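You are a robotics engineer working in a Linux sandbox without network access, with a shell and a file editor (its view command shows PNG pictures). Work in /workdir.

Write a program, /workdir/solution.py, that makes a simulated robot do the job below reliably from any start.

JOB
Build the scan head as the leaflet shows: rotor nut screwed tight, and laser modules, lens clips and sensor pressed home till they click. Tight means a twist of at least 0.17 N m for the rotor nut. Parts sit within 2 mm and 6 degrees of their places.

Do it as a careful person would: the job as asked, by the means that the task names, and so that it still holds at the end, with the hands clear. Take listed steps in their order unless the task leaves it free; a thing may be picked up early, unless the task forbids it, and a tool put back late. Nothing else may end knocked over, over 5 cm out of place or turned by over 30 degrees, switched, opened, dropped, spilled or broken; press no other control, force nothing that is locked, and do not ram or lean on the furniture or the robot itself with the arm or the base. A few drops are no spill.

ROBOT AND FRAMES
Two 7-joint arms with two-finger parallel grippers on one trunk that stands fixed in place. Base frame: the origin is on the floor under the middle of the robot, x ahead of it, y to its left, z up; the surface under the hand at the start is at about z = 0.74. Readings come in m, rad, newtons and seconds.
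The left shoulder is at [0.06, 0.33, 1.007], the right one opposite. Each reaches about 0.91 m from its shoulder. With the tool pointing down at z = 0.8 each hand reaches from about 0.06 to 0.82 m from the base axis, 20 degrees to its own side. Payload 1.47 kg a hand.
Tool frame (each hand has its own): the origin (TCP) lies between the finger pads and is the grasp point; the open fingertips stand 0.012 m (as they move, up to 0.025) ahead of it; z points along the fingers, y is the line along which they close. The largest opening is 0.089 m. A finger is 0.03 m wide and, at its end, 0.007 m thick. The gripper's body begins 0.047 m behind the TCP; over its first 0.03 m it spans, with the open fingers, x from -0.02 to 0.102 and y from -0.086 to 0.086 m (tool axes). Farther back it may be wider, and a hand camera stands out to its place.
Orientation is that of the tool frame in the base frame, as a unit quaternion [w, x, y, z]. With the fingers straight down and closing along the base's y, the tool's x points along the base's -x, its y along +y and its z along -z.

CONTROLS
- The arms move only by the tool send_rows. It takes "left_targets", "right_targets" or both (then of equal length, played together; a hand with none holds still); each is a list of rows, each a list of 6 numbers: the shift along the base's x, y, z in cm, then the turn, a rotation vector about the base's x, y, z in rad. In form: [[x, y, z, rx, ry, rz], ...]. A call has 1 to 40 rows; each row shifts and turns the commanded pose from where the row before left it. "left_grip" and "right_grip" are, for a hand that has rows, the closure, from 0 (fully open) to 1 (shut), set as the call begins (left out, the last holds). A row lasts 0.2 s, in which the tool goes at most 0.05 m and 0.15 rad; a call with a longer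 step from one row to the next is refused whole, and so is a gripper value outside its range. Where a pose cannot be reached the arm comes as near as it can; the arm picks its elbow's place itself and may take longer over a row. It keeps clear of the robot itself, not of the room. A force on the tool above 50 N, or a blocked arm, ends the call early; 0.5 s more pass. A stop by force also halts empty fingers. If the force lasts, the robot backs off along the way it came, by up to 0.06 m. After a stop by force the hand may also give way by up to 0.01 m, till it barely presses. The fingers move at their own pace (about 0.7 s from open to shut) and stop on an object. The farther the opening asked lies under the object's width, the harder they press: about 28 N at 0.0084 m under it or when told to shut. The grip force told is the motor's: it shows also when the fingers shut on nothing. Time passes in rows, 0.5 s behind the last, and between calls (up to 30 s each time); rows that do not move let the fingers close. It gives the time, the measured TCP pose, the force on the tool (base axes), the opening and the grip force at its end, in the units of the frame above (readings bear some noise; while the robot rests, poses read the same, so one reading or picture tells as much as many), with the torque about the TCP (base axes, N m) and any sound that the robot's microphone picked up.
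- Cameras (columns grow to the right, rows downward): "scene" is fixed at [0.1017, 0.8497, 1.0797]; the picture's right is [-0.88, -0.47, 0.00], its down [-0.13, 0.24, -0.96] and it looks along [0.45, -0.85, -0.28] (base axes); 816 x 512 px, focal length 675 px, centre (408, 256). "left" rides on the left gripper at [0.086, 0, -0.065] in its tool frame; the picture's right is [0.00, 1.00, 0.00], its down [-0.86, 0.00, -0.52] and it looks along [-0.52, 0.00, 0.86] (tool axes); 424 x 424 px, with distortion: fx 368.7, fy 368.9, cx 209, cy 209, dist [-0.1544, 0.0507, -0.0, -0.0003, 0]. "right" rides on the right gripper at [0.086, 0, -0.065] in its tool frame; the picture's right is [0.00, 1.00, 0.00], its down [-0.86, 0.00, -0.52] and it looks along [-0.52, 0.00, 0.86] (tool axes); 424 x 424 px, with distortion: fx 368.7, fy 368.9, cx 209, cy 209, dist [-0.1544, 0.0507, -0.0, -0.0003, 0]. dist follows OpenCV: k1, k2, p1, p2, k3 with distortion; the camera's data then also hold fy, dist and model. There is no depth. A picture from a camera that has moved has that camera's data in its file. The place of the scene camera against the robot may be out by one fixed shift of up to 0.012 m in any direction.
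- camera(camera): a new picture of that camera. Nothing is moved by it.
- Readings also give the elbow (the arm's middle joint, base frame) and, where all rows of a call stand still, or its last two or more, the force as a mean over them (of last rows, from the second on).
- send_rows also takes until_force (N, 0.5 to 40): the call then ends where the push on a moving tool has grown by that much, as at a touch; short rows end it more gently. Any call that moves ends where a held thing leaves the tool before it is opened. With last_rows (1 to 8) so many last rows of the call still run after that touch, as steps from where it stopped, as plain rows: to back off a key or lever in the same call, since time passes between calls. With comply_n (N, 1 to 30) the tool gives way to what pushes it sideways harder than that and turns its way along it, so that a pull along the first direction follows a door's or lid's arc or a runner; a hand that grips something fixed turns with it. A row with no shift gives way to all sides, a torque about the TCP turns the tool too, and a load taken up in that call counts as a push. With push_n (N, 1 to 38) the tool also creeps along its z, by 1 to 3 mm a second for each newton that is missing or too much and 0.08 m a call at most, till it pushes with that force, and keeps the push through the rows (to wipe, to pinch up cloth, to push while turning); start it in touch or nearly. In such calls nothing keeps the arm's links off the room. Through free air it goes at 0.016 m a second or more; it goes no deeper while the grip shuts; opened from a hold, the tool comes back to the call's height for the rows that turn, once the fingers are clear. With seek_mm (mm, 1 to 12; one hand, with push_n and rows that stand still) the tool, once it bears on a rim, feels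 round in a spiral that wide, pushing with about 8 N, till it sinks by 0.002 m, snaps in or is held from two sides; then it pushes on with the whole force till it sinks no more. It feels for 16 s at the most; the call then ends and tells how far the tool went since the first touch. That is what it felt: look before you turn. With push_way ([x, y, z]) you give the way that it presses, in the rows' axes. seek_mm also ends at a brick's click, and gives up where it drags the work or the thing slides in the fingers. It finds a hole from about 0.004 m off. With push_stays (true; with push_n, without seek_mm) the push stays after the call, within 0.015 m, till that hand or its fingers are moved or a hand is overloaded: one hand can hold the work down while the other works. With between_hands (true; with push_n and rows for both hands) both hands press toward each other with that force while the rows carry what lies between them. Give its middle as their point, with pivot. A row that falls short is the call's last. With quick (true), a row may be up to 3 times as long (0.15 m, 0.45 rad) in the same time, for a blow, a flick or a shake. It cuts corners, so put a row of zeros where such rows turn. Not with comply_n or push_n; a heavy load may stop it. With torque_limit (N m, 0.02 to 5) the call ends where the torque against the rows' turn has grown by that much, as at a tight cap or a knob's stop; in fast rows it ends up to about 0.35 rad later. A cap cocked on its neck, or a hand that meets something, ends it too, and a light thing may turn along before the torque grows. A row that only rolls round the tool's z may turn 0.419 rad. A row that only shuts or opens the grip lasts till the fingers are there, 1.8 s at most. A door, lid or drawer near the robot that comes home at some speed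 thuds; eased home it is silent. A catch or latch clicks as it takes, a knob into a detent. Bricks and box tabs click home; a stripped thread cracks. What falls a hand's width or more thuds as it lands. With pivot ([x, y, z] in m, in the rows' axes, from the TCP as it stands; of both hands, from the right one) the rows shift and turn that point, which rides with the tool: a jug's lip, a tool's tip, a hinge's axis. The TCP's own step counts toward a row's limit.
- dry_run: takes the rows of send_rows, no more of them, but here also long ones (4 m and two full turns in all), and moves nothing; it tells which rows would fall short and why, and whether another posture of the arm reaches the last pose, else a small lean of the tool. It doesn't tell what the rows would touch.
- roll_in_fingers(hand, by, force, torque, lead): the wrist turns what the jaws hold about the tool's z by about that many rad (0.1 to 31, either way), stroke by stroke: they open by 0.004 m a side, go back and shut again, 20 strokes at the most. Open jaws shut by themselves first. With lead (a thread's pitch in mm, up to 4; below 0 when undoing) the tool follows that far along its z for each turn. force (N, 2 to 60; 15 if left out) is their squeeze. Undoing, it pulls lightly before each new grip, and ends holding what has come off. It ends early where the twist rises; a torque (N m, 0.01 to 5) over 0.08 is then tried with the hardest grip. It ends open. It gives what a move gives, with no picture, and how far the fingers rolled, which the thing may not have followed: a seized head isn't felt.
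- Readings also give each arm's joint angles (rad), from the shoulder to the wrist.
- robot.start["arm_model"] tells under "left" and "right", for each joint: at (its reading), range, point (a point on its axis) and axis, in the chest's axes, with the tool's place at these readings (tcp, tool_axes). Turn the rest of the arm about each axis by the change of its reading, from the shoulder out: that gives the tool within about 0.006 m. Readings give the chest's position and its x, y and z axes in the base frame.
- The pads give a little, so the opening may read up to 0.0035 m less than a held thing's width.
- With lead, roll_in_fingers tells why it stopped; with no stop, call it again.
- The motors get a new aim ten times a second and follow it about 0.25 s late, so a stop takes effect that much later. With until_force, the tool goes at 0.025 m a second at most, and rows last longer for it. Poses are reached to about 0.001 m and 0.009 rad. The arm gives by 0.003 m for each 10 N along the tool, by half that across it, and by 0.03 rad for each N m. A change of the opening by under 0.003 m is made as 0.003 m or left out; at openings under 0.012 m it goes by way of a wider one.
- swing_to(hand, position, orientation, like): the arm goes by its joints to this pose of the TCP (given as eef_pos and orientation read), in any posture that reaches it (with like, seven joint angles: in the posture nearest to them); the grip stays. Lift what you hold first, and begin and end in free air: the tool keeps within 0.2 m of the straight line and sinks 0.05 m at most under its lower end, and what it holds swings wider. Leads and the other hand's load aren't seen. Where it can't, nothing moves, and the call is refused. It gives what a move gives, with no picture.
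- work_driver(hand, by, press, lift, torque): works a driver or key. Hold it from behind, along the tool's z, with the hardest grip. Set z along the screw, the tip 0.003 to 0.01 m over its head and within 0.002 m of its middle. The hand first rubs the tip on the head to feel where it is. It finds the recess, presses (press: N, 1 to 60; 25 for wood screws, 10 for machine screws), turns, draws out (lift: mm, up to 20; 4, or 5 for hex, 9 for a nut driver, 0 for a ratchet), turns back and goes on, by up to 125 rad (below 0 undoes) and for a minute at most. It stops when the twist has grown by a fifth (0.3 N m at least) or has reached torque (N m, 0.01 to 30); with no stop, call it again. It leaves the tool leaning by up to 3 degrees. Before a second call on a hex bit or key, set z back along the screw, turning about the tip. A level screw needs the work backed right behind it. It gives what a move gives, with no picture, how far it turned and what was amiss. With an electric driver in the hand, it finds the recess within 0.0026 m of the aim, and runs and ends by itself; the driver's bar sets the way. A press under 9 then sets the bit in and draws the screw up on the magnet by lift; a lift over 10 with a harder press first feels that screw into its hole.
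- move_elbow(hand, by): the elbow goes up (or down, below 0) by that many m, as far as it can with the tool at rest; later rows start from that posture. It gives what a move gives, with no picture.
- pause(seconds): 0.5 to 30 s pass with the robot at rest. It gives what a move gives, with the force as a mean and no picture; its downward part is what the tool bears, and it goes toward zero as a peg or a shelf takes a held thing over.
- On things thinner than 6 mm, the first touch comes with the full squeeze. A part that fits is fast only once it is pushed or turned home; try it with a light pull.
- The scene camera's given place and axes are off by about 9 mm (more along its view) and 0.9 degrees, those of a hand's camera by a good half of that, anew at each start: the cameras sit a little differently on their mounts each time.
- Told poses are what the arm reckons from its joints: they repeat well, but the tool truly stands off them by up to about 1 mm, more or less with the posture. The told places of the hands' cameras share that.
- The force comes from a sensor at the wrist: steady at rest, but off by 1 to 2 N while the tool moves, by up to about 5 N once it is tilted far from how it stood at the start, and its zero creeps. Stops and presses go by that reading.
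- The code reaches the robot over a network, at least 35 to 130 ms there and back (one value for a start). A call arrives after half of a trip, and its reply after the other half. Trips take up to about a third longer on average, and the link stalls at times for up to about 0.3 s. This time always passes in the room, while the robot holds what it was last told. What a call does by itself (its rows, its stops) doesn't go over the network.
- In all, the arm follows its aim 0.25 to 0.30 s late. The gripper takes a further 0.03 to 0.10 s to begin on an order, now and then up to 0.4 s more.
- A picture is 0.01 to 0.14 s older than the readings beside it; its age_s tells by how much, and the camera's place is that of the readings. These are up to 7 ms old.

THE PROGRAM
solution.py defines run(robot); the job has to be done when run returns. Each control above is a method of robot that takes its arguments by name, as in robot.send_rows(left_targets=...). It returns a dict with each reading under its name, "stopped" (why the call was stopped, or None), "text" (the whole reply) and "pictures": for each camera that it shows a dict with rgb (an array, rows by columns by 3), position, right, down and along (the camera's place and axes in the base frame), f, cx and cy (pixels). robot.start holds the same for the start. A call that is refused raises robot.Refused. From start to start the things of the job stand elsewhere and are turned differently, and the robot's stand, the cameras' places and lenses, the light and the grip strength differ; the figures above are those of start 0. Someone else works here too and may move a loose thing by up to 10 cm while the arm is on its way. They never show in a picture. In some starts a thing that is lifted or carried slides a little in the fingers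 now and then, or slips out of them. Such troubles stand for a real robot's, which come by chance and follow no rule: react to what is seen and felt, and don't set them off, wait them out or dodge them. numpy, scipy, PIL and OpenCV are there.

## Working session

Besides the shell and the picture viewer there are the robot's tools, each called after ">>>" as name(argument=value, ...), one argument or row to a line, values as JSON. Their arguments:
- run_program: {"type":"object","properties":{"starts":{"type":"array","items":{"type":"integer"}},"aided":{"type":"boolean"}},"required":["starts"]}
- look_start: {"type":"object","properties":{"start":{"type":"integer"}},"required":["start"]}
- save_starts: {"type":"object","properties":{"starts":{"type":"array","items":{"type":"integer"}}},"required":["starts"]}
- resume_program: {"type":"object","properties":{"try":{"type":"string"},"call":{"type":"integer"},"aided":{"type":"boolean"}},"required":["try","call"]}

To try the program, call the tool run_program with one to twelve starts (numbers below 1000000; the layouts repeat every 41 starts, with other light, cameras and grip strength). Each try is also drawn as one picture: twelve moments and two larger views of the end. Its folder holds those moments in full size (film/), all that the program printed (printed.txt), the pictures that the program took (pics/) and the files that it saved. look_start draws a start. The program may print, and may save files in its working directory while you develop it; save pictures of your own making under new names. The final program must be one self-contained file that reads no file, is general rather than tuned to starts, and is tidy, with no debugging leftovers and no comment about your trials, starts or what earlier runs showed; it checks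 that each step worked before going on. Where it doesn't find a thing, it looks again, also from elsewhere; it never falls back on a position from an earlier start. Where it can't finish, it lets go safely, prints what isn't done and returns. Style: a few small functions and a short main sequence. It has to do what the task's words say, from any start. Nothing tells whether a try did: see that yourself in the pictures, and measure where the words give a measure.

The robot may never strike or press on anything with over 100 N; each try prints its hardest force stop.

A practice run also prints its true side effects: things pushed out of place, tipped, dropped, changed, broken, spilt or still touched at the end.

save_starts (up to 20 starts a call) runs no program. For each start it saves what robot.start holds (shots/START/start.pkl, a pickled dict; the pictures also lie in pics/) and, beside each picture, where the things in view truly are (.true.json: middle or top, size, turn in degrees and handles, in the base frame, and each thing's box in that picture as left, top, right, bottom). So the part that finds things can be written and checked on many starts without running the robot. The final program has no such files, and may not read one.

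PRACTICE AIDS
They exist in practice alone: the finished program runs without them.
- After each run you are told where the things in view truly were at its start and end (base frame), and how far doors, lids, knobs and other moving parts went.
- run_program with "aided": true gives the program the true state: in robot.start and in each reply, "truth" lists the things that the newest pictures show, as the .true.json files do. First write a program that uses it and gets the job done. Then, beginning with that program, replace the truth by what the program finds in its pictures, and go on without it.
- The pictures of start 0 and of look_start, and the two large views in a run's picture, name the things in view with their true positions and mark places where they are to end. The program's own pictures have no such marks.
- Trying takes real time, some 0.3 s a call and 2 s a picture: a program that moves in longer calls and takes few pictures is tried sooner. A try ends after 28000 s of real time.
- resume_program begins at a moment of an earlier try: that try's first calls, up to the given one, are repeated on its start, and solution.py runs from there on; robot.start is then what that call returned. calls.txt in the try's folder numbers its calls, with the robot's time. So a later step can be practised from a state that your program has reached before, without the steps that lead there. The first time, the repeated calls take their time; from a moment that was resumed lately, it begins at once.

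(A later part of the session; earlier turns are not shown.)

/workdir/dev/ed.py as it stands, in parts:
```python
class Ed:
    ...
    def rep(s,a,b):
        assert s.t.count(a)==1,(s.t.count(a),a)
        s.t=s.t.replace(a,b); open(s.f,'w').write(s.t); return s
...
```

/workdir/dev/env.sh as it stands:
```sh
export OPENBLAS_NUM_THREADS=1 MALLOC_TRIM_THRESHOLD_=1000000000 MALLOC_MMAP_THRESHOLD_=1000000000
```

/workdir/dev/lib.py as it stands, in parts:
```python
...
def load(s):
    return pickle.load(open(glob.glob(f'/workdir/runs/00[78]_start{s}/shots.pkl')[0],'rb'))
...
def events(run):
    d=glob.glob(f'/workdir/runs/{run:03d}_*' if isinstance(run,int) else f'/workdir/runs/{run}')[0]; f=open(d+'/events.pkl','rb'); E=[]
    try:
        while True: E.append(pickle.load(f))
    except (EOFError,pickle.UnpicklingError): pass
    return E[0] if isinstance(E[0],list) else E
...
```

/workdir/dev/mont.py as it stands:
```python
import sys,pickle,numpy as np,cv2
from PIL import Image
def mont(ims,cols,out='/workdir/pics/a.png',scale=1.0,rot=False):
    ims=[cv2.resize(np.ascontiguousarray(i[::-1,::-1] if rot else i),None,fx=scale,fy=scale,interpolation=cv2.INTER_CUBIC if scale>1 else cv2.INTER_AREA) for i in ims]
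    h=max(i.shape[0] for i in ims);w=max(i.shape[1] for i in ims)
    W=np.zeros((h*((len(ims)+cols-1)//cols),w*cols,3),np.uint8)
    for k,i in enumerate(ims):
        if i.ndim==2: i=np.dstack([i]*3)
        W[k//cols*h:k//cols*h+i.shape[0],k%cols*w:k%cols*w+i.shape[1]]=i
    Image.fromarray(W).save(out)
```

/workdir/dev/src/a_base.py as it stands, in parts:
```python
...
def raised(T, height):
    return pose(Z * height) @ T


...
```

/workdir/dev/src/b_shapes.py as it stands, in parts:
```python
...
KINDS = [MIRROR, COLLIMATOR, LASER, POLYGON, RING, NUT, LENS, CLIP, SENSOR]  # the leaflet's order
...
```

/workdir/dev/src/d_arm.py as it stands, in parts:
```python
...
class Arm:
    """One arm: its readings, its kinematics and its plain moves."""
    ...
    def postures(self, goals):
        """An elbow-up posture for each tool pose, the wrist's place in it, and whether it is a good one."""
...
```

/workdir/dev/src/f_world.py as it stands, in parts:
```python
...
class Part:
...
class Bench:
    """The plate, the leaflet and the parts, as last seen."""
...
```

```bash
cd /workdir/dev; cat src/g_plan.py src/h_travel.py
```

```text
# ---------------------------------------------------------------- choosing holds

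@dataclass(eq=False)
class Hold:
    G: np.ndarray  # the tool's pose in the part's frame
    width: float
    cost: float
    fitting: bool = False
    gap: float = 5 * MM  # between an open finger and the part


@cache
def hand_points(width, gap):
    """Points all over the fingers, from shut on this width to open, and over the rest of the hand."""
    def filled(pieces, spacing):
        points = []
        for rings, _ in pieces:
            low, high = rings.min((0, 1)), rings.max((0, 1))
            grid = np.array(list(product(*map(np.linspace, low, high, ((high - low) / spacing + 2).astype(int)))))
            points.append(grid[((grid == low) | (grid == high)).any(1)])
        return np.vstack(points)

    pieces = hand_pieces(width, gap)
    return filled(pieces[:4], 7 * MM), filled(pieces[4:], 22 * MM)


SHIFTS = np.mgrid[-18:19, -24:25].reshape(2, -1).T  # mm of the fingertips from the part's middle: aside, ahead


def hold_grid(kind, y, z):
    """For these tool axes and each of the shifts: the tool's pose, the fingertips' place, and how deep they hold."""
    x, points = np.cross(y, z), kind.outline
    low, high = (points @ y).min(), (points @ y).max()
    tips = kind.middle + y * ((low + high) / 2 - kind.middle @ y) + SHIFTS @ [x, z] * MM
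    depths = np.min([np.minimum((tips @ z)[:, None] - MM - face @ z, 15 * MM - abs((tips @ x)[:, None] - face @ x)).max(1)
                     for face in (points[points @ y < low + 0.6 * MM], points[points @ y > high - 0.6 * MM])], 0)
    tools = np.tile(pose(rotation=np.array([x, y, z]).T), (len(tips), 1, 1))
    tools[:, :3, 3] = tips - z * fingertip(high - low)
    return tools, tips, depths, round(high - low, 4)


def best_hold(kind, y, z, margins, fitting):
    """The deepest hold with these tool axes that keeps the fingers off each (up, margin) support."""
    tools, tips, depths, width = hold_grid(kind, y, z)
    worth = depths - abs(SHIFTS[:, 0]) * 0.2 * MM - SHIFTS[:, 1] * 0.01 * MM
    for up, margin in margins:
        worth[tips @ up - 16 * MM * abs(np.cross(y, z) @ up) < (kind.body @ up).min() + margin * MM] = -1
    best = worth.argmax()
    return Hold(tools[best], width, 0.6 - 40 * depths[best], fitting) if worth[best] > 2 * MM else None


@cache
def holds(kind):
    """The ways to take a part: to fit it, to carry it as it rests, and to turn it to another rest."""
    found = []
    for number, line in enumerate(kind.grips):
        for y, quarter, degrees in product((line, -line), range(4), (-25, -12, 0, 12, 25, 45)):
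            z = rot(y * np.radians(90 * quarter + degrees)) @ (X if abs(y[2]) > 0.5 else -Z)
            ups = [(up, 2) for up in kind.rests + kind.falls if up @ z < -0.4 and abs(up @ y) < 0.1]
            if number < kind.fitting and z[2] < -0.999:
                found.append(best_hold(kind, y, z, [(Z, kind.bare)], True))
            else:
                found += [best_hold(kind, y, z, [up], False) for up in ups]
            if len(ups) == 2:
                found.append(best_hold(kind, y, z, [(up, 3) for up, _ in ups], False))
    return [hold for hold in found if hold]


def moved(poses, points):
    return points @ poses[:, :3, :3].transpose(0, 2, 1) + poses[:, None, :3, 3]


def hold_costs(arms, options, poses, relief, slant=0.15):
    """For each pose of a part, each arm and each hold: how awkward it is; infinite if it can't be done."""
    costs, tried = np.full((len(poses), len(arms), len(options)), np.inf), []
    for h, hold in enumerate(options):
        tools, (fingers, hand) = poses @ hold.G, hand_points(hold.width, hold.gap)
        which = np.flatnonzero((tools[:, 2, 2] < -0.35) & (abs(tools[:, 2, 1]) < slant))
        which = which[relief.room(moved(tools[which], fingers), 1.5 * MM) > 0.3 * MM]
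        which = which[relief.room(moved(tools[which], hand), 9 * MM) > 3 * MM]
        tight = relief.room(moved(tools[which], fingers), 4.5 * MM) < 0
        tried += [(p, h, tools[p], hold.cost + 0.7 * t + 0.6 * np.arccos(-tools[p, 2, 2].clip(-1))) for p, t in zip(which, tight)]
    if tried:
        p, h, tools, cost = map(np.array, zip(*tried))
        for a, arm in enumerate(arms):
            _, wrists, good = arm.postures(tools)
            stretch = norm(wrists - arm.shoulder, axis=1)
            good &= (relief.room(wrists[:, None], 0.06) > 0.06) & (stretch < 0.633)
            costs[p[good], a, h[good]] = (cost + 4 * np.maximum(stretch - 0.55, 0))[good]
    return costs


def spare_poses(kind, ups, plate, relief, seed):
    """Poses in which a part could be left on the bench for a new hold."""
    chance = np.random.default_rng(seed)
    spots = apply(plate, chance.uniform((-0.36, -0.155, 0), (0.32, 0.2, 0), (4000, 3)))
    rim = np.insert(np.vstack([disc(kind.radius + 0.008, 12), disc(0.012, 5)]), 2, -0.012, axis=1)
    spots = spots[relief.room(spots[:, None] + rim, 9 * MM) > 0][:300]
    return np.array([kind.resting(ups[chance.integers(len(ups))], x, y, chance.uniform(0, 360)) for x, y, _ in spots])


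@dataclass
class Step:
    arm: Arm
    hold: Hold
    goal: np.ndarray  # where the part is to go
    place: int        # which of its places that is; None for a spot on the bench
    cost: float


def next_step(arms, bench, part):
    """The first move of the easiest way to bring a part into a free place; None if there is no way."""
    kind, relief = part.kind, bench.relief(part)
    places = [(i, bench.plate @ T @ spin(360 * k / kind.folds)) for i, T in enumerate(kind.seats)
              for k in range(kind.folds) if not any(p.kind is kind and p.place == i for p in bench.parts)]
    numbers, goals = map(list, zip(*places))
    here = hold_costs(arms, holds(kind), part.T[None], relief)[0]
    there = hold_costs(arms, holds(kind), np.array(goals), relief) + [0 if h.fitting else np.inf for h in holds(kind)]
    for seed in range(3):
        if np.isfinite(here + there).any() or np.isinf(here).all():
            break
        spare = spare_poses(kind, [Z] * 2 + kind.rests + kind.falls * 2, bench.plate, relief, seed)
        costs = hold_costs(arms, holds(kind), spare, relief)
        detour = 1.5 + norm(spare[:, :2, 3] - goals[0][:2, 3], axis=1)
        onward = there.min(0)
        for _ in range(4):
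            stop = costs + ((costs + onward).min((1, 2)) + detour)[:, None, None]
            onward = np.minimum(onward, stop.min(0))
        numbers, goals, there = numbers + [None] * len(spare), goals + list(spare), np.vstack([there, stop])
    total = here + there + norm(np.array(goals)[:, :2, 3] - part.middle[:2], axis=1)[:, None, None]
    g, a, h = np.unravel_index(total.argmin(), total.shape)
    return Step(arms[a], holds(kind)[h], goals[g], numbers[g], total.min()) if np.isfinite(total.min()) else None


@cache
def odd_holds(kind):
    """Many more holds, shallow and off-centre ones too, for a part that leans or is hemmed in."""
    found = []
    for line, side, degrees in product(kind.grips, (1, -1), range(0, 360, 15)):
        y = side * line
        z = rot(y * np.radians(degrees)) @ (X if abs(y[2]) > 0.5 else -Z)
        tools, _, depths, width = hold_grid(kind, y, z)
        for aside, deep in product((-12, -6, 0, 6, 12), (3, 5, 8, 12)):
            which = np.flatnonzero((SHIFTS[:, 0] == aside) & (depths > deep * MM))
            if len(which):
                found.append(Hold(tools[which[0]], width, 1.5 - deep / 8 + abs(aside) / 20, gap=3 * MM))
    return found


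def spare_spot(arm, bench, part, hold, seed):
    """A pose nearby on the bench to leave a part in, lying as it does but with the fingers level; None if none."""
    up, y, relief = part.T[2, :3], hold.G[:3, 1], bench.relief(part)
    spare = spare_poses(part.kind, [unit(up - y * (up @ y))], bench.plate, relief, seed)
    costs = hold_costs([arm], [hold], spare, relief)[:, 0, 0] + 5 * norm(spare[:, :3, 3] - part.middle, axis=1)
    return spare[costs.argmin()] if np.isfinite(costs.min()) else None


def way_out(arms, bench, part):
    """A move that takes a part to an open spot by whatever hold there is; None if there is none."""
    options = odd_holds(part.kind)
    costs = hold_costs(arms, options, part.T[None], bench.relief(part), 0.7)[0]
    for a, h in np.transpose(np.unravel_index(costs.argsort(None)[:12], costs.shape)):
        goal = spare_spot(arms[a], bench, part, options[h], h) if np.isfinite(costs[a, h]) else None
        if goal is not None:
            return Step(arms[a], options[h], goal, None, costs[a, h])


# ---------------------------------------------------------------- getting about

STRIDE = np.array([0.9, 0.9, 0.9, 0.9, 0.9, 0.9, 3])  # rad a joint in one swing


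@dataclass
class Load:
    part: Part
    hold: Hold
    T: np.ndarray  # the part's pose in the tool frame


def bulk(arm):
    """Points all over the hand and what it holds, in the tool frame."""
    held = [apply(arm.load.T, arm.load.part.kind.outline[::4])] if arm.load else []
    return np.vstack([*hand_points(round(arm.width, 3), 0), *held])


def headroom(arm, relief, tools, wrists):
    return np.minimum(relief.room(moved(tools, bulk(arm)), 0.012), relief.room(wrists[:, None], 0.06) - 0.06)


def route(arm, relief, goal, height):
    """The lowest free way from over the tool to over the goal: its two ends, and postures along it."""
    ends, drawn_in = np.array([arm.aim, goal]), np.array([0, -0.4, 0, 1.2, 0, 1.5, 0])
    lowest = moved(ends, bulk(arm))[..., 2].min(1)
    for detour, level in product((False, True), BENCH_Z + np.arange(height, 0.3, 0.02)):
        tops = np.array([raised(T, rise * (rise > 0.008)) for T, rise in zip(ends, level - lowest)])
        (first, last), _, good = arm.postures(tops)
        if np.allclose(tops[0], arm.aim):
            first, good[0] = arm.reading("joint angles"), True
        stops = [first, *[drawn_in + q * (1, 0, 0, 0, 0, 0, 1) for q in (first, last) if detour], last]
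        path = np.vstack([np.linspace(a, b, 16 * int(max(abs(b - a) / STRIDE) + 1) + 1)[1:] for a, b in zip(stops, stops[1:])])
        tools, pivots, _ = arm.chain(path)
        if (good.all() and pivots[:, 5, 0].min() > 0.1 and headroom(arm, relief, tools, pivots[:, 5]).min() > 0.014
                and moved(tools, bulk(arm))[..., 2].min() > BENCH_Z + height - 0.012):
            return tops, path[15::16]
    raise NoWay("there is no free way")


def check(stopped):
    if stopped:
        raise Trouble(f"a move was stopped: {stopped}")


def travel(arm, bench, goal, parking=False):
    """Takes the tool up, across and down to a pose, with the other arm out of the way."""
    if not parking:
        park(arm.other, bench)
    arm.parked, relief = False, bench.relief(arm.load and arm.load.part)
    for height in (0.05, 0.09, 0.15):
        with suppress(NoWay):
            (start, end), postures = route(arm, relief, goal, height)
            if not np.allclose(start, arm.aim):
                check(arm.move(start))
            for T, joints in zip([*arm.chain(postures)[0][:-1], end], postures):
                check(arm.swing(T, joints))
            return np.allclose(end, goal) or check(arm.move(goal, until_force=8))
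    arm.barred.append(arm.postures(goal[None])[0][0])
    raise NoWay("there is no free way")


def park(arm, bench):
    if not arm.parked:
        side = np.sign(arm.shoulder[1])
        travel(arm, bench, pose([0.27, 0.58 * side, 1.05], rot(Z * -0.9 * side) @ DOWN), parking=True)
        arm.parked = True


def look_at(arms, bench, spot, distance, pitches=(0, 0.25, 0.5), yaws=range(0, 360, 15)):
    """A picture of a spot from the handiest side that gives a free view; None if there is none."""
    turns = np.array([rot(Z * np.radians(yaw)) @ rot(Y * pitch) @ DOWN for pitch in pitches for yaw in yaws])
    tools = np.array([pose(spot - R @ (MOUNT[:3, 3] + distance * MOUNT[:3, 2]), R) for R in turns])
    relief, options = bench.relief(), []
    sight_lines = spot + (moved(tools, MOUNT[None, :3, 3]) - spot) * np.linspace(0.2, 0.6, 12)[:, None]
    costs = np.repeat(np.arange(len(pitches)), len(yaws)) + 3 * (relief.room(sight_lines, 0.012) < 0.012)
    for arm in arms:
        joints, wrists, good = arm.postures(tools)
        good &= headroom(arm, relief, tools, wrists) > 0.025
        effort = 0.3 * abs(joints - arm.reading("joint angles")).max(1) + 3 * norm(spot - arm.shoulder)
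        options += [(cost, arm, T) for cost, T in zip((costs + effort)[good], tools[good])]
    for _, arm, T in sorted(options, key=lambda option: option[0])[:40:8]:
        try:
            travel(arm, bench, T)
            return arm.look()
        except Trouble:
            continue


# ---------------------------------------------------------------- looking round

def calibrate(arm, bench):
    """Finds the camera's true seat on the hand, and the plate, from pictures of the plate from all sides."""
    spot, sightings = apply(bench.plate, np.array([-0.05 * np.sign(arm.shoulder[1]), -0.02, 0])), []
    for count, pitch in enumerate((0.5, -0.1, 0.2, -0.1, 0.2, 0.5, -0.1, 0.2)):
        view = look_at([arm], bench, spot, 0.22, (pitch, pitch / 2), np.arange(-30, 31, 15) + 90 * count)
        found = view and fit(BASE_PLATE, bench.plate, [view], [], spread(10, 10, 1, 1), (20, 12, 7, 4, 2, 2))
        if found and found.share > 0.7:
            sightings.append((view, found))
            arm.correction, bench.plate = calibrated(sightings, bench.plate)
        if len(sightings) == 4:
            return
    if len(sightings) < 2:
        raise Trouble("the base plate was not found")


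def survey(arms, bench):
    """Calibrates both cameras, and finds the leaflet and the loose parts."""
    views = []
    for arm, side in zip(arms, (-1, 1)):
        calibrate(arm, bench)
        for x, y in ((0.03, -0.08), (0.03, 0.19), (0.3, 0.17), (0.3, -0.07)):
            views.append(look_at([arm], bench, apply(bench.plate, np.array([side * x, y, 0])), 0.34, (0.5, 0.3)))
    bench.leaflets = [find_leaflet([view for view in views[1::4] + views[2::4] if view], bench.plate)]
    for view in filter(None, views):
        bench.notice(view)


def inspect(arms, bench, part):
    """Settles from close by what a loose part is and how it lies, from more sides if in doubt; False if it is gone."""
    top = np.degrees(np.arctan2(part.T[1, 2], part.T[0, 2]))  # one on its side tells most from its top or foot
    ranked, view, others = [], None, bench.scene(part)
    for turn, distance in ((0, 0.19), (90, 0.21), (45, 0.28)):
        yaws = top + turn + np.add.outer((0, 180), range(-40, 41, 20)).ravel()
        view = look_at(arms, bench, part.middle, distance, (0, 0.2, 0.45), yaws)
        if not view:
            continue
        ranked = distinct([weighed(guess, view, others) for guess in ranked], 4 * MM, 4)
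        for kinds, enough in (([part.kind], 1.7), ([k for k in KINDS if k.colour == part.kind.colour], 3)):
            if not ranked or ranked[0].evidence < enough:
                ranked = guesses(view, part.middle, kinds, others, True)
        lead = [guess.evidence for guess in ranked] + [0, 0]
        if lead[0] > max(lead[1] + 0.9, 1.7) or (lead[0] < 0.5 and turn):
            break
    there = bool(ranked) and ranked[0].evidence > 1.7
    if there:
        part.kind, part.T = ranked[0].kind, ranked[0].T
    else:
        bench.lose(part)
    if view:
        bench.notice(view, part)
    return there


def search(arms, bench, kind):
    """Looks for a missing part: among those of which there are too many, then outward from where one was lost."""
    for part in bench.loose():
        if part in bench.parts and sum(p.kind is part.kind for p in bench.parts) > len(part.kind.seats):
            inspect(arms, bench, part)
    spots = apply(bench.plate, np.array(list(product(np.linspace(-0.38, 0.38, 5), (-0.13, 0.02, 0.17, 0.3), [-0.014]))))
    spots = [np.r_[bench.lost[:2], BENCH_Z], *sorted(spots, key=lambda spot: norm(spot - bench.lost))]
    for pitches, yaws in (((0.4, 0.2), range(0, 360, 15)), ((0, 0.2), range(30, 151, 15)), ((0, 0.2), range(210, 331, 15))):
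        for spot in spots:
            if bench.loose(kind):
                return
            view = look_at(arms, bench, spot, 0.29, pitches, yaws)
            if view:
                bench.notice(view)
        bench.upset = True
    raise Lost(f"a {kind.name} was not found")
```

```bash
cd /workdir/dev; cat src/i_acts.py src/z_main.py; cat wrap.py lib.py build.sh x2.py ed.py
```

```text
# ---------------------------------------------------------------- handling parts

NUT_PITCH, NUT_THREAD, NUT_TWIST = 1.0, 6.5 * MM, 0.24  # mm a turn; how far it is screwed down; N m


def backed(tool, distance):
    """The tool's pose as far up from this one as it gets between the part's faces."""
    return pose(distance * unit(Z - tool[:3, 1] * tool[2, 1])) @ tool


def draw_back(arm, hold):
    arm.grip(hold.width + 2 * hold.gap)
    arm.move(backed(arm.aim, 0.04))


def pick(arm, bench, part, hold):
    """Takes a part, after a last look at it."""
    kind = part.kind
    arm.grip(hold.width + 2 * hold.gap)
    travel(arm, bench, backed(part.T @ hold.G, 0.035))
    found = fit(kind.model, part.T, [arm.look()], bench.scene(part), RESTING, (8, 5, 3, 2))
    if found.share < 0.45:
        raise Trouble(f"a {kind.name} doesn't lie as it seemed to")
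    part.T = found.T
    stopped = arm.send([backed(part.T @ hold.G, height) for height in (0.028, 0)], until_force=5)
    if not stopped:
        arm.grip(0)
    if stopped or abs(arm.width - hold.width) > 2.5 * MM:
        arm.barred.append(arm.reading("joint angles"))
        draw_back(arm, hold)
        raise Trouble(f"the fingers missed a {kind.name}")
    T = inv(arm.tool) @ part.T
    arm.load = Load(part, hold, pose([T[0, 3], inv(hold.G)[1, 3], T[2, 3]], hold.G[:3, :3].T))


def let_go(arm):
    load, arm.load = arm.load, None
    load.part.T = arm.tool @ load.T
    draw_back(arm, load.hold)


def lower(arm, goal, start, force):
    """Lowers the held part to a pose till it bears; returns how far above that pose it is."""
    path = [raised(goal, height) @ inv(arm.load.T) for height in np.arange(start, -0.0025, -0.002)]
    arm.send(path, until_force=force)
    return above(arm, goal)


def above(arm, goal):
    if arm.width < arm.load.hold.width - 3 * MM:
        raise Trouble(f"a {arm.load.part.kind.name} has slipped out")
    return offset(arm.tool @ arm.load.T, goal)[2]


def set_down(arm, bench, goal):
    """Leaves the held part on the bench."""
    part = arm.load.part
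    travel(arm, bench, raised(goal, 0.03) @ inv(arm.load.T))
    height = lower(arm, goal, 0.016, 3)
    if height > 0.011:
        bench.notice(arm.look(), part)
        raise Trouble("something is in the way on the bench")
    let_go(arm)
    part.T = raised(part.T, -height)


def line_up(arm, bench, place):
    """Brings the held part over its place. Returns the place as the camera sees it from there."""
    part = arm.load.part
    travel(arm, bench, raised(place, (part.kind.entry + 9) * MM) @ inv(arm.load.T))
    view = arm.look()
    others = bench.scene(part)[1:] + [(part.kind.model, view.tool @ arm.load.T)]
    found = fit(BASE_PLATE, bench.plate, [view], others, spread(2, 1, 0.3, 0.3), (8, 5, 3, 2))
    return found.T @ inv(bench.plate) @ place if found.share > 0.6 else place


def screw(arm):
    """Turns the nut on till the wrist feels that it is tight."""
    for _ in range(5):
        stopped = arm.call("roll_in_fingers", hand=arm.side, by=22, force=25, torque=NUT_TWIST, lead=NUT_PITCH)
        arm.aim = arm.tool
        if stopped and "torque asked" in stopped:
            return True
    return False


def sink(arm, kind, rest):
    """Lowers the held part into its place by feel, and presses it till it clicks if it is to."""
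    arm.heard = ""
    if lower(arm, rest, (kind.entry + 4) * MM - NUT_THREAD * (kind is NUT), 4) > 1.5 * MM or kind.clicks:
        arm.send([arm.aim], push_n=18 if kind.clicks else 8, seek_mm=3)
    if kind.clicks and "snap" not in arm.heard and above(arm, rest) < 6 * MM:
        arm.send([arm.aim] * 8, push_n=30)
    if "snap" not in arm.heard and (above(arm, rest) > 4.5 * MM or kind.clicks):
        raise Trouble(f"a {kind.name} did not go in")


def put_in(arm, bench, place, number):
    """Puts the held part into its place by sight and feel, lets go and checks it."""
    part, kind = arm.load.part, arm.load.part.kind
    seen = line_up(arm, bench, place)
    sink(arm, kind, raised(seen, NUT_THREAD * (kind is NUT)))
    if kind is NUT:
        screw(arm)
    let_go(arm)
    part.place = number
    found = fit(kind.model, seen, [arm.look()], bench.scene(part), spread(0.7, 3, 2, 3), (8, 5, 3, 2))
    part.T = place


def recover(arm, bench):
    """Leaves the hand empty after a step that went wrong."""
    for seed in range(4):
        if not arm.load:
            return
        part, bench.upset = arm.load.part, True
        part.T = arm.tool @ arm.load.T
        arm.grip(0)
        if arm.width < 2 * MM:
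            arm.load = None
            arm.grip(OPEN)
            return bench.lose(part)
        goal = spare_spot(arm, bench, part, arm.load.hold, seed)
        if goal is not None:
            with suppress(Trouble):
                set_down(arm, bench, goal)


# ---------------------------------------------------------------- the job

def install(arms, bench, kind):
    """Brings one part of a kind into a free place, by way of the bench if it needs a new hold."""
    setbacks = 0
    for arm in arms:
        arm.barred.clear()
    for _ in range(24):
        try:
            if not bench.loose(kind):
                search(arms, bench, kind)
            loose = sorted(bench.loose(kind), key=lambda p: norm(p.middle - bench.plate[:3, 3]) - p.T[2, 2])
            part = loose[setbacks // 2 % len(loose)]
            if not inspect(arms, bench, part) or part.kind is not kind:
                continue
            step = next_step(arms, bench, part) or way_out(arms, bench, part)
            if not step:
                for arm in arms:
                    arm.barred.clear()
                raise Trouble(f"there is no way to take a {kind.name}")
            pick(step.arm, bench, part, step.hold)
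            if step.place is not None:
                return put_in(step.arm, bench, step.goal, step.place)
            set_down(step.arm, bench, step.goal)
        except Trouble:
            setbacks += 1
            for arm in arms:
                recover(arm, bench)
    raise Lost(f"a {kind.name} could not be put in")


def run(robot):
    arms = left, right = Arm(robot, "left"), Arm(robot, "right")
    left.other, right.other = right, left
    bench = Bench(find_plate([View(robot.start["pictures"][arm.side], arm.width, arm.correction) for arm in arms]))
    survey(arms, bench)
    for kind in KINDS:
        for _ in kind.seats:
            install(arms, bench, kind)
    for arm in arms:
        park(arm, bench)


# ================================================================ DEV ONLY
import pickle as _pk, time as _tm, traceback as _tb, os as _os
np.set_printoptions(precision=2, suppress=True, linewidth=200)
_LOG = open('log.txt', 'w');  _T0 = _tm.time(); _C0 = _tm.process_time()
class _Ev:
    f = open('events.pkl', 'wb')
    def append(s, e): _pk.dump(e, s.f); s.f.flush()
_EV = _Ev()
class _S: n = 0; depth = 0; bench = None; arms = None; clock = 0; truth = None; pic = None
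def log(*a): print(' ' * _S.depth, *a, file=_LOG, flush=True)
def _mm(A, B):
    o = offset(A, B); return np.r_[o[:3] * 1e3, np.degrees(o[3:])]
class _Proxy:
    def __init__(s, r): s.r = r; s.start = r.start; s.Refused = r.Refused
    def __getattr__(s, name):
        def call(**k):
            try: r = getattr(s.r, name)(**k)
            except s.r.Refused as e:
                _S.n += 1; _EV.append(dict(n=_S.n, call='refused')); log(f'#{_S.n} {name} REFUSED {e}', {a: np.round(b, 3).tolist() if a != 'hand' else b for a, b in k.items()}, 'from', [a.reading('joint angles') for a in _S.arms or () if a.side == k.get('hand')]); raise
            _S.n += 1; side = k.get('hand') or k.get('camera') or ('left' if 'left_targets' in k else 'right')
            if name == 'camera':
                _S.pic = _S.n; _EV.append(dict(n=_S.n, call=name, side=side, pic=dict(r['pictures'][side]), truth=r.get('truth'), arm=[dict(width=a.width, correction=a.correction) for a in _S.arms or () if a.side == side]))
                if r.get('truth') is not None: _S.truth = r['truth']
                return r
            if name == 'dry_run': return r
            _S.clock = r.get('clock', _S.clock)
            _EV.append(dict(n=_S.n, call=name, side=side, args=k, reply={a: b for a, b in r.items() if a not in ('pictures',)}))
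            extra = {a: b for a, b in k.items() if not a.endswith('targets') and a not in ('hand', 'position', 'orientation', 'like')}
            tail = [l for l in r['text'].split('\n') if l.strip() and not l.startswith(('left_', 'right_', 'clock', 'chest', 'truth', 'stopped', 'left joints', 'right joints'))]
            extra = {a: round(b, 2) if isinstance(b, float) else b for a, b in extra.items()}
            if name != 'swing_to' and (extra or tail) or r['stopped']:
                log(f"#{_S.n} {name[:4]} {side[0]} {len(k.get(side + '_targets', []))} {extra or ''} t={_S.clock:.0f} p={np.array(r[side + '_eef_pos']) * 1e3} F={np.array(r[side + '_contact_force'])} M={np.array(r[side + '_wrist_torque'])} w={r[side + '_width'] * 1e3:.1f}",
                    f"STOP {r['stopped'].split(': ', 1)[-1].split('; the commanded')[0]}" if r['stopped'] else '', ' | '.join(tail)[:500])
            return r
        return call
def _trace(name, after=None):
    f = globals()[name]
    def g(*a, **k):
        what = [x.kind.name if isinstance(x, Part) else x.name if isinstance(x, Kind) else x.side if isinstance(x, Arm) else None for x in a]
        log(f'> {name} {[w for w in what if w]} n={_S.n} real={_tm.time() - _T0:.0f} cpu={_tm.process_time() - _C0:.0f}'); _S.depth += 1
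        try:
            r = f(*a, **k)
            if after: after(r, *a, **k)
            return r
        except Trouble as e:
            log('TROUBLE', name, e); raise
        finally: _S.depth -= 1
    globals()[name] = g
_fit = fit
def fit(model, T, views, others, *a, **k):
    r = _fit(model, T, views, others, *a, **k)
    import sys
    caller = sys._getframe(1).f_code.co_name
    if caller not in ('<listcomp>', 'guesses', 'notice', '<genexpr>'):
        kind = next((K for K in KINDS if K.model is model), None); true = ''
        if kind and _S.truth:
            c = apply(T, kind.middle); t = min(_S.truth, key=lambda t: norm(c - t['centre']))
            if norm(c - t['centre']) < 0.03: true = f"truth-prior={(t['centre'] - c) * 1e3} tilt={t['tilt']} yaw={t['yaw']}"
        log(f'fit[{caller}] pic#{_S.pic} share={r.share:.2f}/{r.expected} moved={_mm(r.T, T)} {true}')
        names = {id(K.model): K.name for K in KINDS}; names[id(BASE_PLATE)] = 'plate'
        _EV.append(dict(n=_S.n, call='fit', caller=caller, pic=_S.pic, model=names[id(model)], T0=T, T=r.T, doubt=r.doubt, share=r.share, cam=views[-1].T, told=views[-1].told,
                        width=views[-1].dev_width, others=[(names[id(m)], P) for m, P in others], args=a))
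    return r
_vi = View.__init__
def _vinit(s, picture, width, correction): _vi(s, picture, width, correction); s.dev_width = width
View.__init__ = _vinit
def _state():
    b = _S.bench
    return dict(n=_S.n, plate=b.plate, leaflets=b.leaflets, parts=[{**vars(p), 'kind': KINDS.index(p.kind)} for p in b.parts], start=_S.start,
                arms=[dict(correction=a.correction, parked=a.parked, aim=a.aim, reply={k: v for k, v in a.reply.items() if k != 'pictures'}) for a in _S.arms])
_STATES = {}
def _keep(*a, **k):
    _STATES[_S.n] = _state(); log('state kept at call', _S.n)
def _restore(robot, path, n):
    st = _pk.load(open(path, 'rb'))[n]; robot.start = st['start']; _S.start = st['start']; _S.n = n
    arms = Arm(robot, 'left'), Arm(robot, 'right'); arms[0].other, arms[1].other = arms[1], arms[0]
    for a, d in zip(arms, st['arms']): vars(a).update(d)
    b = Bench(st['plate']); b.leaflets = st['leaflets']
    for d in st['parts']:
        p = Part(KINDS[d['kind']], d['T']); vars(p).update({k: v for k, v in d.items() if k not in ('kind', 'evidence')}); b.parts.append(p)
    _S.arms, _S.bench = arms, b
    return arms, b
_survey = survey
def survey(arms, bench):
    _S.arms, _S.bench = arms, bench; _survey(arms, bench); log('found', [len(bench.loose(k)) for k in KINDS]); _keep()
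def _step(r, arms, bench, part):
    lean = lambda T: round(np.degrees(np.arccos(-(T @ r.hold.G)[2, 2].clip(-1))))
    log('step', r and (r.arm.side, 'lean', lean(part.T), lean(r.goal), 'w', float(r.hold.width), 'place', r.place, round(float(r.cost), 2), f'at {part.middle * 1e3} up {part.T[2, :3]} to {r.goal[:3, 3] * 1e3}'))
for _n in ('inspect', 'pick', 'put_in', 'set_down', 'search', 'press', 'screw', 'hunt', 'way_out'):
    if _n in globals(): _trace(_n)
_trace('install', _keep); _trace('next_step', _step)
_line_up = line_up
def line_up(arm, bench, place):
    r = _line_up(arm, bench, place); c = apply(arm.tool @ arm.load.T, arm.load.part.kind.middle)
    t = _S.truth and min(_S.truth, key=lambda t: norm(c - t['centre']))
    if t and norm(c - t['centre']) < 0.02: log('SLIDE', arm.load.part.kind.name, 'tool frame', (t['centre'] - c) @ arm.tool[:3, :3] * 1e3, 'tilt', t['tilt'])
    return r
_lose = Bench.lose
def _dlose(s, part): log('LOSE', part.kind.name, part.middle * 1e3); _lose(s, part)
Bench.lose = _dlose
_run = run
def run(robot):
    robot = _Proxy(robot); _S.start = {k: v for k, v in robot.start.items() if k not in ('pictures', 'truth')}
    try:
        globals().get('experiment', _run)(robot)
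    except Exception:
        log(_tb.format_exc()[-700:]); print(_tb.format_exc()[-100:])
    finally:
        log(f'END n={_S.n} t={_S.clock} real={_tm.time() - _T0:.0f} cpu={_tm.process_time() - _C0:.0f}')
        if _S.bench: print('seated', [sum(p.kind is k and p.place is not None for p in _S.bench.parts) for k in KINDS], 'real', round(_tm.time() - _T0))
        _pk.dump(_STATES, open('states.pkl', 'wb'))
import glob,pickle,time,sys,os
exec(''.join(open(f).read() for f in sorted(glob.glob('/workdir/dev/src/[a-y]_*.py'))))
from mont import mont
np.set_printoptions(precision=2,suppress=True,linewidth=180)
def load(s):
    return pickle.load(open(glob.glob(f'/workdir/runs/00[78]_start{s}/shots.pkl')[0],'rb'))
def draw(v,scene,z=2,win=None,colour=(0,255,255)):
    im=cv2.resize(np.clip(v.rgb,0,255).astype('u1'),None,fx=z,fy=z,interpolation=cv2.INTER_CUBIC)
    for i,(m,T) in enumerate(scene):
        P=apply(T,v.edges(m,T,scene[:i]+scene[i+1:])[0])
        for u in (v.project(P)+0.5)*z-0.5: cv2.circle(im,tuple(np.round(u*16).astype(int)),10,colour,-1,cv2.LINE_AA,4)
    if win is not None:
        c=v.project(np.array(win[0])); r=win[1]; im=cv2.getRectSubPix(im,(2*r*z,2*r*z),tuple(map(float,np.round(c*z))))
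    return im
def crop(v,model,T,others=(),r=0.034,px=260,dots=True):
    c=v.project(apply(T,model.corners.mean(0))); rp=r*v.f/norm(T[:3,3]-v.eye); z=px/2/rp
    M=np.array([[z,0,px/2-z*c[0]],[0,z,px/2-z*c[1]]]); im=cv2.warpAffine(np.clip(v.rgb,0,255).astype('u1'),M,(px,px),flags=cv2.INTER_CUBIC)
    if dots:
        E=v.edges(model,T,list(others)); _,d,cl=v.match(T,E,2)
        for u,ok in zip(v.project(apply(T,E[0]))@M[:,:2].T+M[:,2],cl*(abs(d)<1)): cv2.circle(im,tuple(np.round(u*16).astype(int).tolist()),18,(0,255,0) if ok>0.6 else (255,255,255) if ok>0.2 else (0,80,255),-1,cv2.LINE_AA,4)
    return im
MODELS={K.name:K.model for K in KINDS}; MODELS['plate']=BASE_PLATE; KIND={K.name:K for K in KINDS}
def events(run):
    d=glob.glob(f'/workdir/runs/{run:03d}_*' if isinstance(run,int) else f'/workdir/runs/{run}')[0]; f=open(d+'/events.pkl','rb'); E=[]
    try:
        while True: E.append(pickle.load(f))
    except (EOFError,pickle.UnpicklingError): pass
    return E[0] if isinstance(E[0],list) else E
def view_of(E,f):
    p=next(e for e in E if e['call']=='camera' and e['n']==f['pic'])['pic']
    v=View(p,f['width'],inv(f['told'])@f['cam']); return v,[(MODELS[n],T) for n,T in f['others']]
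def mm(A,B):
    o=offset(A,B); return np.r_[o[:3]*1e3,np.degrees(o[3:])]
def pic_view(E,n):
    e=next(e for e in E if e['call']=='camera' and e['n']==n); a=e['arm'][0]
    return View(e['pic'],a['width'],a['correction']), e['truth']
def truth_of(tr,name): return [t for t in tr if name in t['name']]
#!/bin/bash
# build.sh            -> clean solution;  build.sh dev [exp.py] -> with logging
cd /workdir/dev
if [ "$1" = dev ]; then cat src/*.py wrap.py $2 > ../solution.py; else cat src/*.py > ../solution.py; fi
python -m py_compile ../solution.py && wc -l ../solution.py
def experiment(robot):
    arms = left, right = Arm(robot, "left"), Arm(robot, "right")
    left.other, right.other = right, left
    bench = Bench(find_plate([View(robot.start["pictures"][arm.side], arm.width, arm.correction) for arm in arms]))
    survey(arms, bench)
    rng = np.random.default_rng(int(bench.plate[0, 3] * 1e7))
    a, b = rng.random(2) < 0.5
    for kind in [MIRROR] * 3 + [COLLIMATOR] * 3 + [LASER] + [POLYGON] * int(a) + [LENS] * int(b):
        with suppress(Lost): install(arms, bench, kind)
    drops = [[MIRROR, COLLIMATOR][rng.integers(2)], LASER, [POLYGON, RING, NUT][rng.integers(1, 3) if a else 0], CLIP if b else LENS, SENSOR, [MIRROR, COLLIMATOR, NUT, CLIP][rng.integers(4)]]
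    for kind in drops:
        try:
            part = bench.loose(kind)[0]
            if not inspect(arms, bench, part): continue
            free = [T for i, T in enumerate(kind.seats) if not any(p.kind is kind and p.place == i for p in bench.parts)]
            spot = (bench.plate @ free[rng.integers(len(free))])[:3, 3] + np.r_[rng.uniform(-.04, .04, 2), 0]
            ups = [Hold(h.G, h.width, h.cost) for h in holds(kind) if (part.T @ h.G)[2, 2] < -0.9]
            goals = np.array([pose([*spot[:2], 0.815], rot(Z * k * .5) @ part.T[:3, :3]) for k in range(12)])
            c = hold_costs(arms, ups, part.T[None], bench.relief(part)) + hold_costs(arms, ups, goals, bench.relief(part)) + rng.random((12, 1, 1))
            g, i, h = np.unravel_index(c.argmin(), c.shape)
            if not np.isfinite(c.min()): continue
            arm = arms[i]; pick(arm, bench, part, ups[h])
            travel(arm, bench, goals[g] @ inv(arm.load.T))
            way = np.r_[rng.normal(0, .01, 2), 0]
            arm.send([pose(way * k) @ arm.aim for k in (1, 2, 3)], **{arm.side + '_grip': 0.0})
            part.T, arm.load = arm.tool @ arm.load.T, None; bench.lose(part)
            n0 = _S.n
            for yaw in (0, 90, 180, 270):
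                look_at(arms, bench, np.r_[bench.lost[:2], 0.76], 0.25, (0.25, 0.1, 0.45), np.arange(-30, 31, 15) + yaw)
            _EV.append(dict(n=_S.n, call='drop', kind=kind.name, n0=n0, lost=bench.lost, state=_state()))
        except (Trouble, IndexError) as e:
            log('skip', e)
            for arm in arms: recover(arm, bench)
class Ed:
    def __init__(s,f): s.f='/workdir/dev/'+f; s.t=open(s.f).read()
    def rep(s,a,b):
        assert s.t.count(a)==1,(s.t.count(a),a)
        s.t=s.t.replace(a,b); open(s.f,'w').write(s.t); return s
    def fn(s,name,new):
        """replace a top-level def/class"""
        import re
        m=re.search(r'^(@[^\n]*\n)*(def|class) '+name+r'\b.*?(?=\n\n\n|\Z)',s.t,re.S|re.M); assert m,name
        rest=s.t[m.end():]
        s.t=s.t[:m.start()]+new.strip('\n')+(rest or '\n') if new else s.t[:m.start()]+rest.lstrip('\n')
        open(s.f,'w').write(s.t); return s
```

```bash
cd /workdir/dev; . ./env.sh; python - <<'E'
from ed import Ed
Ed('wrap.py').rep("'notice', '<genexpr>')","'notice', '<genexpr>', 'weighed')")
E
grep -v 'fit\[weighed' ../runs/022_start14/log.txt | cut -c1-220 | grep -n -B22 -A12 'no free way' | head -70; cat t16.py
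```

```text
38-  > put_in ['left'] n=66 real=165 cpu=47
39-   #69 send l 2 {'until_force': 8} t=143 p=[644.7  16.  812. ] F=[-0.1  0.2 -0.2] M=[-0.03 -0.03  0.02] w=12.0  
40-   fit[line_up] pic#70 share=0.90/740 moved=[-0.08 -0.57 -0.49  0.1   0.11 -0.13] 
41-   SLIDE beam mirror tool frame [-0.8  -0.23  0.1 ] tilt 1
42-   #71 send l 7 {'until_force': 4} t=146 p=[645.5  14.4 796.8] F=[-1.   0.5  3.1] M=[0.   0.03 0.02] w=12.0  
43-   #72 send l 1 {'left_grip': 0.75} t=147 p=[645.2  14.6 794.9] F=[-0.2  0.1 -0.1] M=[ 0.   -0.02  0.01] w=21.9  
44-   fit[put_in] pic#74 share=0.99/79 moved=[ 0.15  0.04  0.56  0.32 -0.01  0.11] truth-prior=[ 0.22 -0.37  0.93] tilt=0 yaw=-45.0
45-  state kept at call 74
46- > install ['beam mirror'] n=74 real=171 cpu=47
47-  > inspect ['beam mirror'] n=74 real=171 cpu=47
48-  > next_step ['beam mirror'] n=76 real=176 cpu=51
49-   step ('left', 'lean', 25, 25, 'w', 0.028, 'place', None, 2.89, 'at [795.49 178.14 756.76] up [0. 0. 1.] to [654.54 172.73 740.  ]')
50-  > pick ['left', 'beam mirror'] n=76 real=181 cpu=55
51-   #77 send l 1 {'left_grip': 0.57} t=160 p=[786.9 181.5 855. ] F=[-0.3  0.   0. ] M=[ 0.01 -0.04  0.01] w=38.1  
52-   #79 send l 1 {'until_force': 8} t=164 p=[797.1 176.2 808.1] F=[-0.3 -0.5  0. ] M=[ 0.07 -0.04  0.04] w=38.1  
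53-   fit[pick] pic#80 share=0.71/81 moved=[-1.13  1.4   0.06  0.07  0.03  0.3 ] truth-prior=[-0.49  0.86  0.24] tilt=0 yaw=42.0
54-   #81 send l 2 {'until_force': 5} t=166 p=[795.8 178.  773.3] F=[-0.3 -0.6 -0.1] M=[ 0.09 -0.05  0.05] w=38.1  
55-   #82 send l 1 {'left_grip': 1.0} t=168 p=[795.9 177.8 773.5] F=[-0.1 -0.8  0.9] M=[ 0.05 -0.02  0.04] w=27.9  
56-  > set_down ['left'] n=82 real=187 cpu=55
57-   #84 swing_to REFUSED it found no way there; nothing moved {'hand': 'left', 'position': [0.737, 0.192, 0.822], 'like': [0.208, 0.708, 0.0, 1.568, -0.082, 0.547, 0.003], 'orientation': [-0.01, 0.978, -0.132, 0.16]} from
58-   #86 swing_to REFUSED it found no way there; nothing moved {'hand': 'left', 'position': [0.736, 0.188, 0.862], 'like': [0.213, 0.641, 0.0, 1.557, -0.049, 0.619, -0.024], 'orientation': [-0.002, 0.978, -0.134, 0.162]} f
59-   #88 swing_to REFUSED it found no way there; nothing moved {'hand': 'left', 'position': [0.735, 0.183, 0.924], 'like': [0.217, 0.564, 0.0, 1.501, -0.018, 0.746, -0.048], 'orientation': [0.007, 0.977, -0.136, 0.165]} fr
60:   TROUBLE set_down there is no free way
61-  #89 send l 1 {'left_grip': 1.0} t=172 p=[795.8 177.8 923.7] F=[-0.3 -0.6 -0.4] M=[ 0.08 -0.05  0.04] w=27.9  
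62-  > set_down ['left'] n=89 real=192 cpu=56
63-   #91 send l 1 {'until_force': 8} t=176 p=[788.6 156.8 803.7] F=[-0.5 -0.5  0. ] M=[ 0.1  -0.05  0.06] w=27.9  
64-   #92 send l 10 {'until_force': 3} t=179 p=[789.3 156.8 773.4] F=[-0.7 -0.6  0.7] M=[ 0.11 -0.06  0.07] w=27.9 STOP the force on the tool changed by as much as was asked 
65-   #93 send l 1 {'left_grip': 0.57} t=180 p=[789.4 156.8 773.4] F=[-0.4 -0.5  0.2] M=[ 0.09 -0.04  0.05] w=37.5  
66-  > inspect ['beam mirror'] n=94 real=196 cpu=56
67-  > next_step ['beam mirror'] n=97 real=210 cpu=65
68-   step ('left', 'lean', 12, 12, 'w', 0.028, 'place', None, 2.71, 'at [788.49 157.42 756.58] up [0. 0. 1.] to [654.54 172.73 740.  ]')
69-  > pick ['left', 'beam mirror'] n=97 real=216 cpu=70
70-   #98 send l 1 {'left_grip': 0.57} t=201 p=[780.3 159.  855.5] F=[-0.3 -0.1  0.2] M=[ 0.02 -0.03  0.01] w=37.5  
71-   #100 send l 1 {'until_force': 8} t=203 p=[792.5 155.8 804.9] F=[-0.3 -0.1  0.2] M=[ 0.02 -0.04  0.01] w=37.5  
72-   fit[pick] pic#101 share=0.92/186 moved=[ 0.03 -0.19 -0.66 -0.07 -0.27  0.55] truth-prior=[-0.49 -0.42  0.42] tilt=0 yaw=66.0
--
322-  > next_step ['long scan lens'] n=364 real=898 cpu=360
323-   step ('right', 'lean', 0, 0, 'w', 0.0238, 'place', 0, 0.17, 'at [ 487.02 -310.58  752.64] up [-0. -0.  1.] to [ 577.52 -168.87  753.32]')
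324-  > pick ['right', 'long scan lens'] n=364 real=898 cpu=360
325-   #365 send r 1 {'right_grip': 0.62} t=908 p=[ 487.4 -323.6  850.2] F=[ 0.  -0.4  0.3] M=[ 0.07 -0.04  0.  ] w=34.5  
326-   fit[pick] pic#367 share=1.00/142 moved=[ 0.29 -0.4   0.11 -0.01 -0.02  0.13] truth-prior=[-0.02 -0.42  0.36] tilt=0 yaw=-27.0
327-   #368 send r 2 {'until_force': 5} t=912 p=[ 487.1 -310.5  774.9] F=[ 0.  -0.3  0.5] M=[ 0.04 -0.03  0.02] w=34.5  
328-   #369 send r 1 {'right_grip': 1.0} t=913 p=[ 486.8 -310.5  774.8] F=[-0.3 -0.3  0.9] M=[ 0.07 -0.05  0.01] w=24.0  
329-  > put_in ['right'] n=369 real=904 cpu=361
330-   #372 send r 1 {'until_force': 8} t=919 p=[ 577.8 -169.4  822.9] F=[-0.3 -0.4 -0.5] M=[ 0.05 -0.08  0.01] w=24.0  
331-   fit[line_up] pic#373 share=0.96/497 moved=[-1.16 -0.79  0.13  0.04  0.03 -0.51] 
332-   SLIDE long scan lens tool frame [-0.32  0.2  -0.15] tilt 0
333-   #374 send r 17 {'until_force': 4} t=924 p=[ 576.1 -170.5  788.7] F=[ 0.1 -1.8  0.9] M=[ 0.05 -0.06 -0.02] w=24.0 STOP the force on the tool changed by as much as was asked 
334-   #375 send r 1 {'right_grip': 0.62} t=925 p=[ 575.9 -170.1  788.7] F=[ 0.  -0.4  0.4] M=[ 0.06 -0.04  0.  ] w=33.9  
335-   fit[put_in] pic#377 share=0.96/65 moved=[-0.1   0.18 -0.8   0.09 -0.66  0.18] truth-prior=[ 0.52 -0.51  0.61] tilt=0 yaw=90.0
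336-  state kept at call 377
337- > inspect ['collimator lens'] n=377 real=912 cpu=361
338-  #382 send l 3 {'until_force': 8} t=938 p=[523.1 247.  853.5] F=[ 0.   0.  -0.3] M=[ 0.01 -0.02  0.01] w=33.9  
339- > pick ['left', 'collimator lens'] n=383 real=927 cpu=372
340-  #384 send l 1 {'left_grip': 0.73} t=950 p=[523.  246.9 853.8] F=[-0.1  0.1 -0.2] M=[ 0.   -0.02  0.01] w=24.0  
341-  fit[pick] pic#386 share=1.00/80 moved=[-1.09 -0.57  0.01  0.03 -0.    0.72] truth-prior=[-0.71 -1.52 -0.09] tilt=0 yaw=-24.0
342-  #387 send l 2 {'until_force': 5} t=955 p=[514.2 237.2 778.9] F=[ 0.   0.2 -0.3] M=[-0.01 -0.01  0.01] w=24.0  
343-  #388 send l 1 {'left_grip': 1.0} t=956 p=[514.7 236.4 778.9] F=[-0.3  0.1 -0.3] M=[ 0.   -0.04  0.01] w=12.0  
344: skip there is no free way
345- #389 send l 1 {'left_grip': 1.0} t=958 p=[514.7 236.4 778.9] F=[-0.1  0.1 -0.3] M=[ 0.   -0.02  0.01] w=12.0  
346- > set_down ['left'] n=389 real=935 cpu=373
347:  TROUBLE set_down there is no free way
348- #390 send l 1 {'left_grip': 1.0} t=960 p=[514.7 236.4 778.9] F=[-0.2  0.2 -0.2] M=[-0.02 -0.03  0.01] w=12.0  
349- > set_down ['left'] n=390 real=937 cpu=374
350:  TROUBLE set_down there is no free way
351- #391 send l 1 {'left_grip': 1.0} t=962 p=[514.7 236.4 778.9] F=[-0.2  0.2 -0.2] M=[-0.01 -0.03  0.01] w=12.0  
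352- > set_down ['left'] n=391 real=939 cpu=375
353:  TROUBLE set_down there is no free way
354- #392 send l 1 {'left_grip': 1.0} t=964 p=[514.7 236.4 778.9] F=[ 0.   0.3 -0.2] M=[-0.03 -0.01  0.01] w=12.0  
355- > set_down ['left'] n=392 real=941 cpu=376
from lib import *
class R: pass
tot=0
for run in sys.argv[1:]:
    S=pickle.load(open(f'/workdir/runs/{run}/states.pkl','rb')); st=S[min(S)]; r=R(); r.start=st['start']
    arms=Arm(r,'left'),Arm(r,'right'); b=Bench(st['plate']); b.leaflets=st['leaflets']; b.parts=[Part(KINDS[d['kind']],d['T']) for d in st['parts']]
    out=[]; t=time.time()
    for k in KINDS:
        for _ in k.seats:
            L=sorted(b.loose(k), key=lambda p: norm(p.middle - b.plate[:3, 3]) - p.T[2, 2])
            if not L: out.append('none'); continue
            p=L[0]; seq=''
            for i in range(7):
                s=next_step(arms,b,p)
                if not s: seq+='X'; break
                p.T=s.goal; u=s.goal[2,:3]; seq+='xyz'[abs(u).argmax()] if u.sum()>0 else 'XYZ'[abs(u).argmax()]
                if s.place is not None: p.place=s.place; break
            if len(seq)>1: out.append(k.name[:4]+':'+seq)
    print(run,out,round(time.time()-t),flush=True)
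```

```bash
cd /workdir/dev; . ./env.sh; grep -m1 'REFUSED' ../runs/022_start14/log.txt; cat > t18.py <<'E'
from lib import *
class R: pass
run='022_start14'; E=events(run)
S=pickle.load(open(f'/workdir/runs/{run}/states.pkl','rb')); st=S[377]; r=R(); r.start=st['start']
arms=Arm(r,'left'),Arm(r,'right'); b=Bench(st['plate']); b.leaflets=st['leaflets']; b.parts=[Part(KINDS[d['kind']],d['T']) for d in st['parts']]
a=arms[0]; print(a.limits.T)
for e in E:
    if 382<=e['n']<=388 and 'reply' in e: print(e['n'],e['call'],e['reply']['left_joint angles'],e['args'].get('like'))
a.reply=next(e for e in E if e['n']==388 and 'reply' in e)['reply']; a.aim=a.tool
for h in (0,.05,.1,.15):
    print(a.postures(raised(a.aim,h)[None]))
for e in E:
    if 82<=e['n']<=85 and 'reply' in e: print(e['n'],e['call'],e['reply']['left_joint angles'],e['args'].get('like'))
E
python t18.py
```

```text
   #84 swing_to REFUSED it found no way there; nothing moved {'hand': 'left', 'position': [0.737, 0.192, 0.822], 'like': [0.208, 0.708, 0.0, 1.568, -0.082, 0.547, 0.003], 'orientation': [-0.01, 0.978, -0.132, 0.16]} from [array([ 0.18,  0.94, -0.05,  1.17,  0.46,  0.74,  2.15])]
[[-3.05 -2.02 -3.05 -0.05 -3.05 -1.66 -3.05]
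 [ 3.05  2.06  3.05  3.16  3.05  3.11  3.05]]
382 send_rows [-0.054, 0.161, 0.236, 2.201, -0.051, 0.784, 1.103] None
384 send_rows [-0.054, 0.161, 0.236, 2.201, -0.051, 0.784, 1.103] None
385 swing_to [0.162, 0.225, 0.037, 2.246, -0.005, 0.674, 2.915] [0.2007740070860333, 0.22235811345973053, 0.0, 2.248666991869051, 0.0005740927218083696, 0.6711582904889639, 2.9113154713315295]
387 send_rows [0.169, 0.302, 0.03, 2.265, -0.009, 0.578, 2.925] None
388 send_rows [0.171, 0.302, 0.031, 2.264, -0.009, 0.578, 2.929] None
(array([[0.2 , 0.3 , 0.  , 2.26, 0.01, 0.58, 2.92]]), array([[0.44, 0.25, 1.03]]), array([False]))
(array([[0.2 , 0.19, 0.  , 2.24, 0.01, 0.71, 2.92]]), array([[0.44, 0.25, 1.08]]), array([False]))
(array([[0.2 , 0.1 , 0.  , 2.19, 0.01, 0.85, 2.92]]), array([[0.44, 0.25, 1.13]]), array([False]))
(array([[0.2 , 0.03, 0.  , 2.12, 0.  , 0.99, 2.92]]), array([[0.44, 0.25, 1.18]]), array([False]))
82 send_rows [0.168, 1.021, -0.026, 1.166, 0.476, 0.667, 2.115] None
83 send_rows [0.176, 0.935, -0.049, 1.173, 0.459, 0.745, 2.15] None
85 send_rows [0.183, 0.88, -0.066, 1.154, 0.445, 0.815, 2.182] None
```

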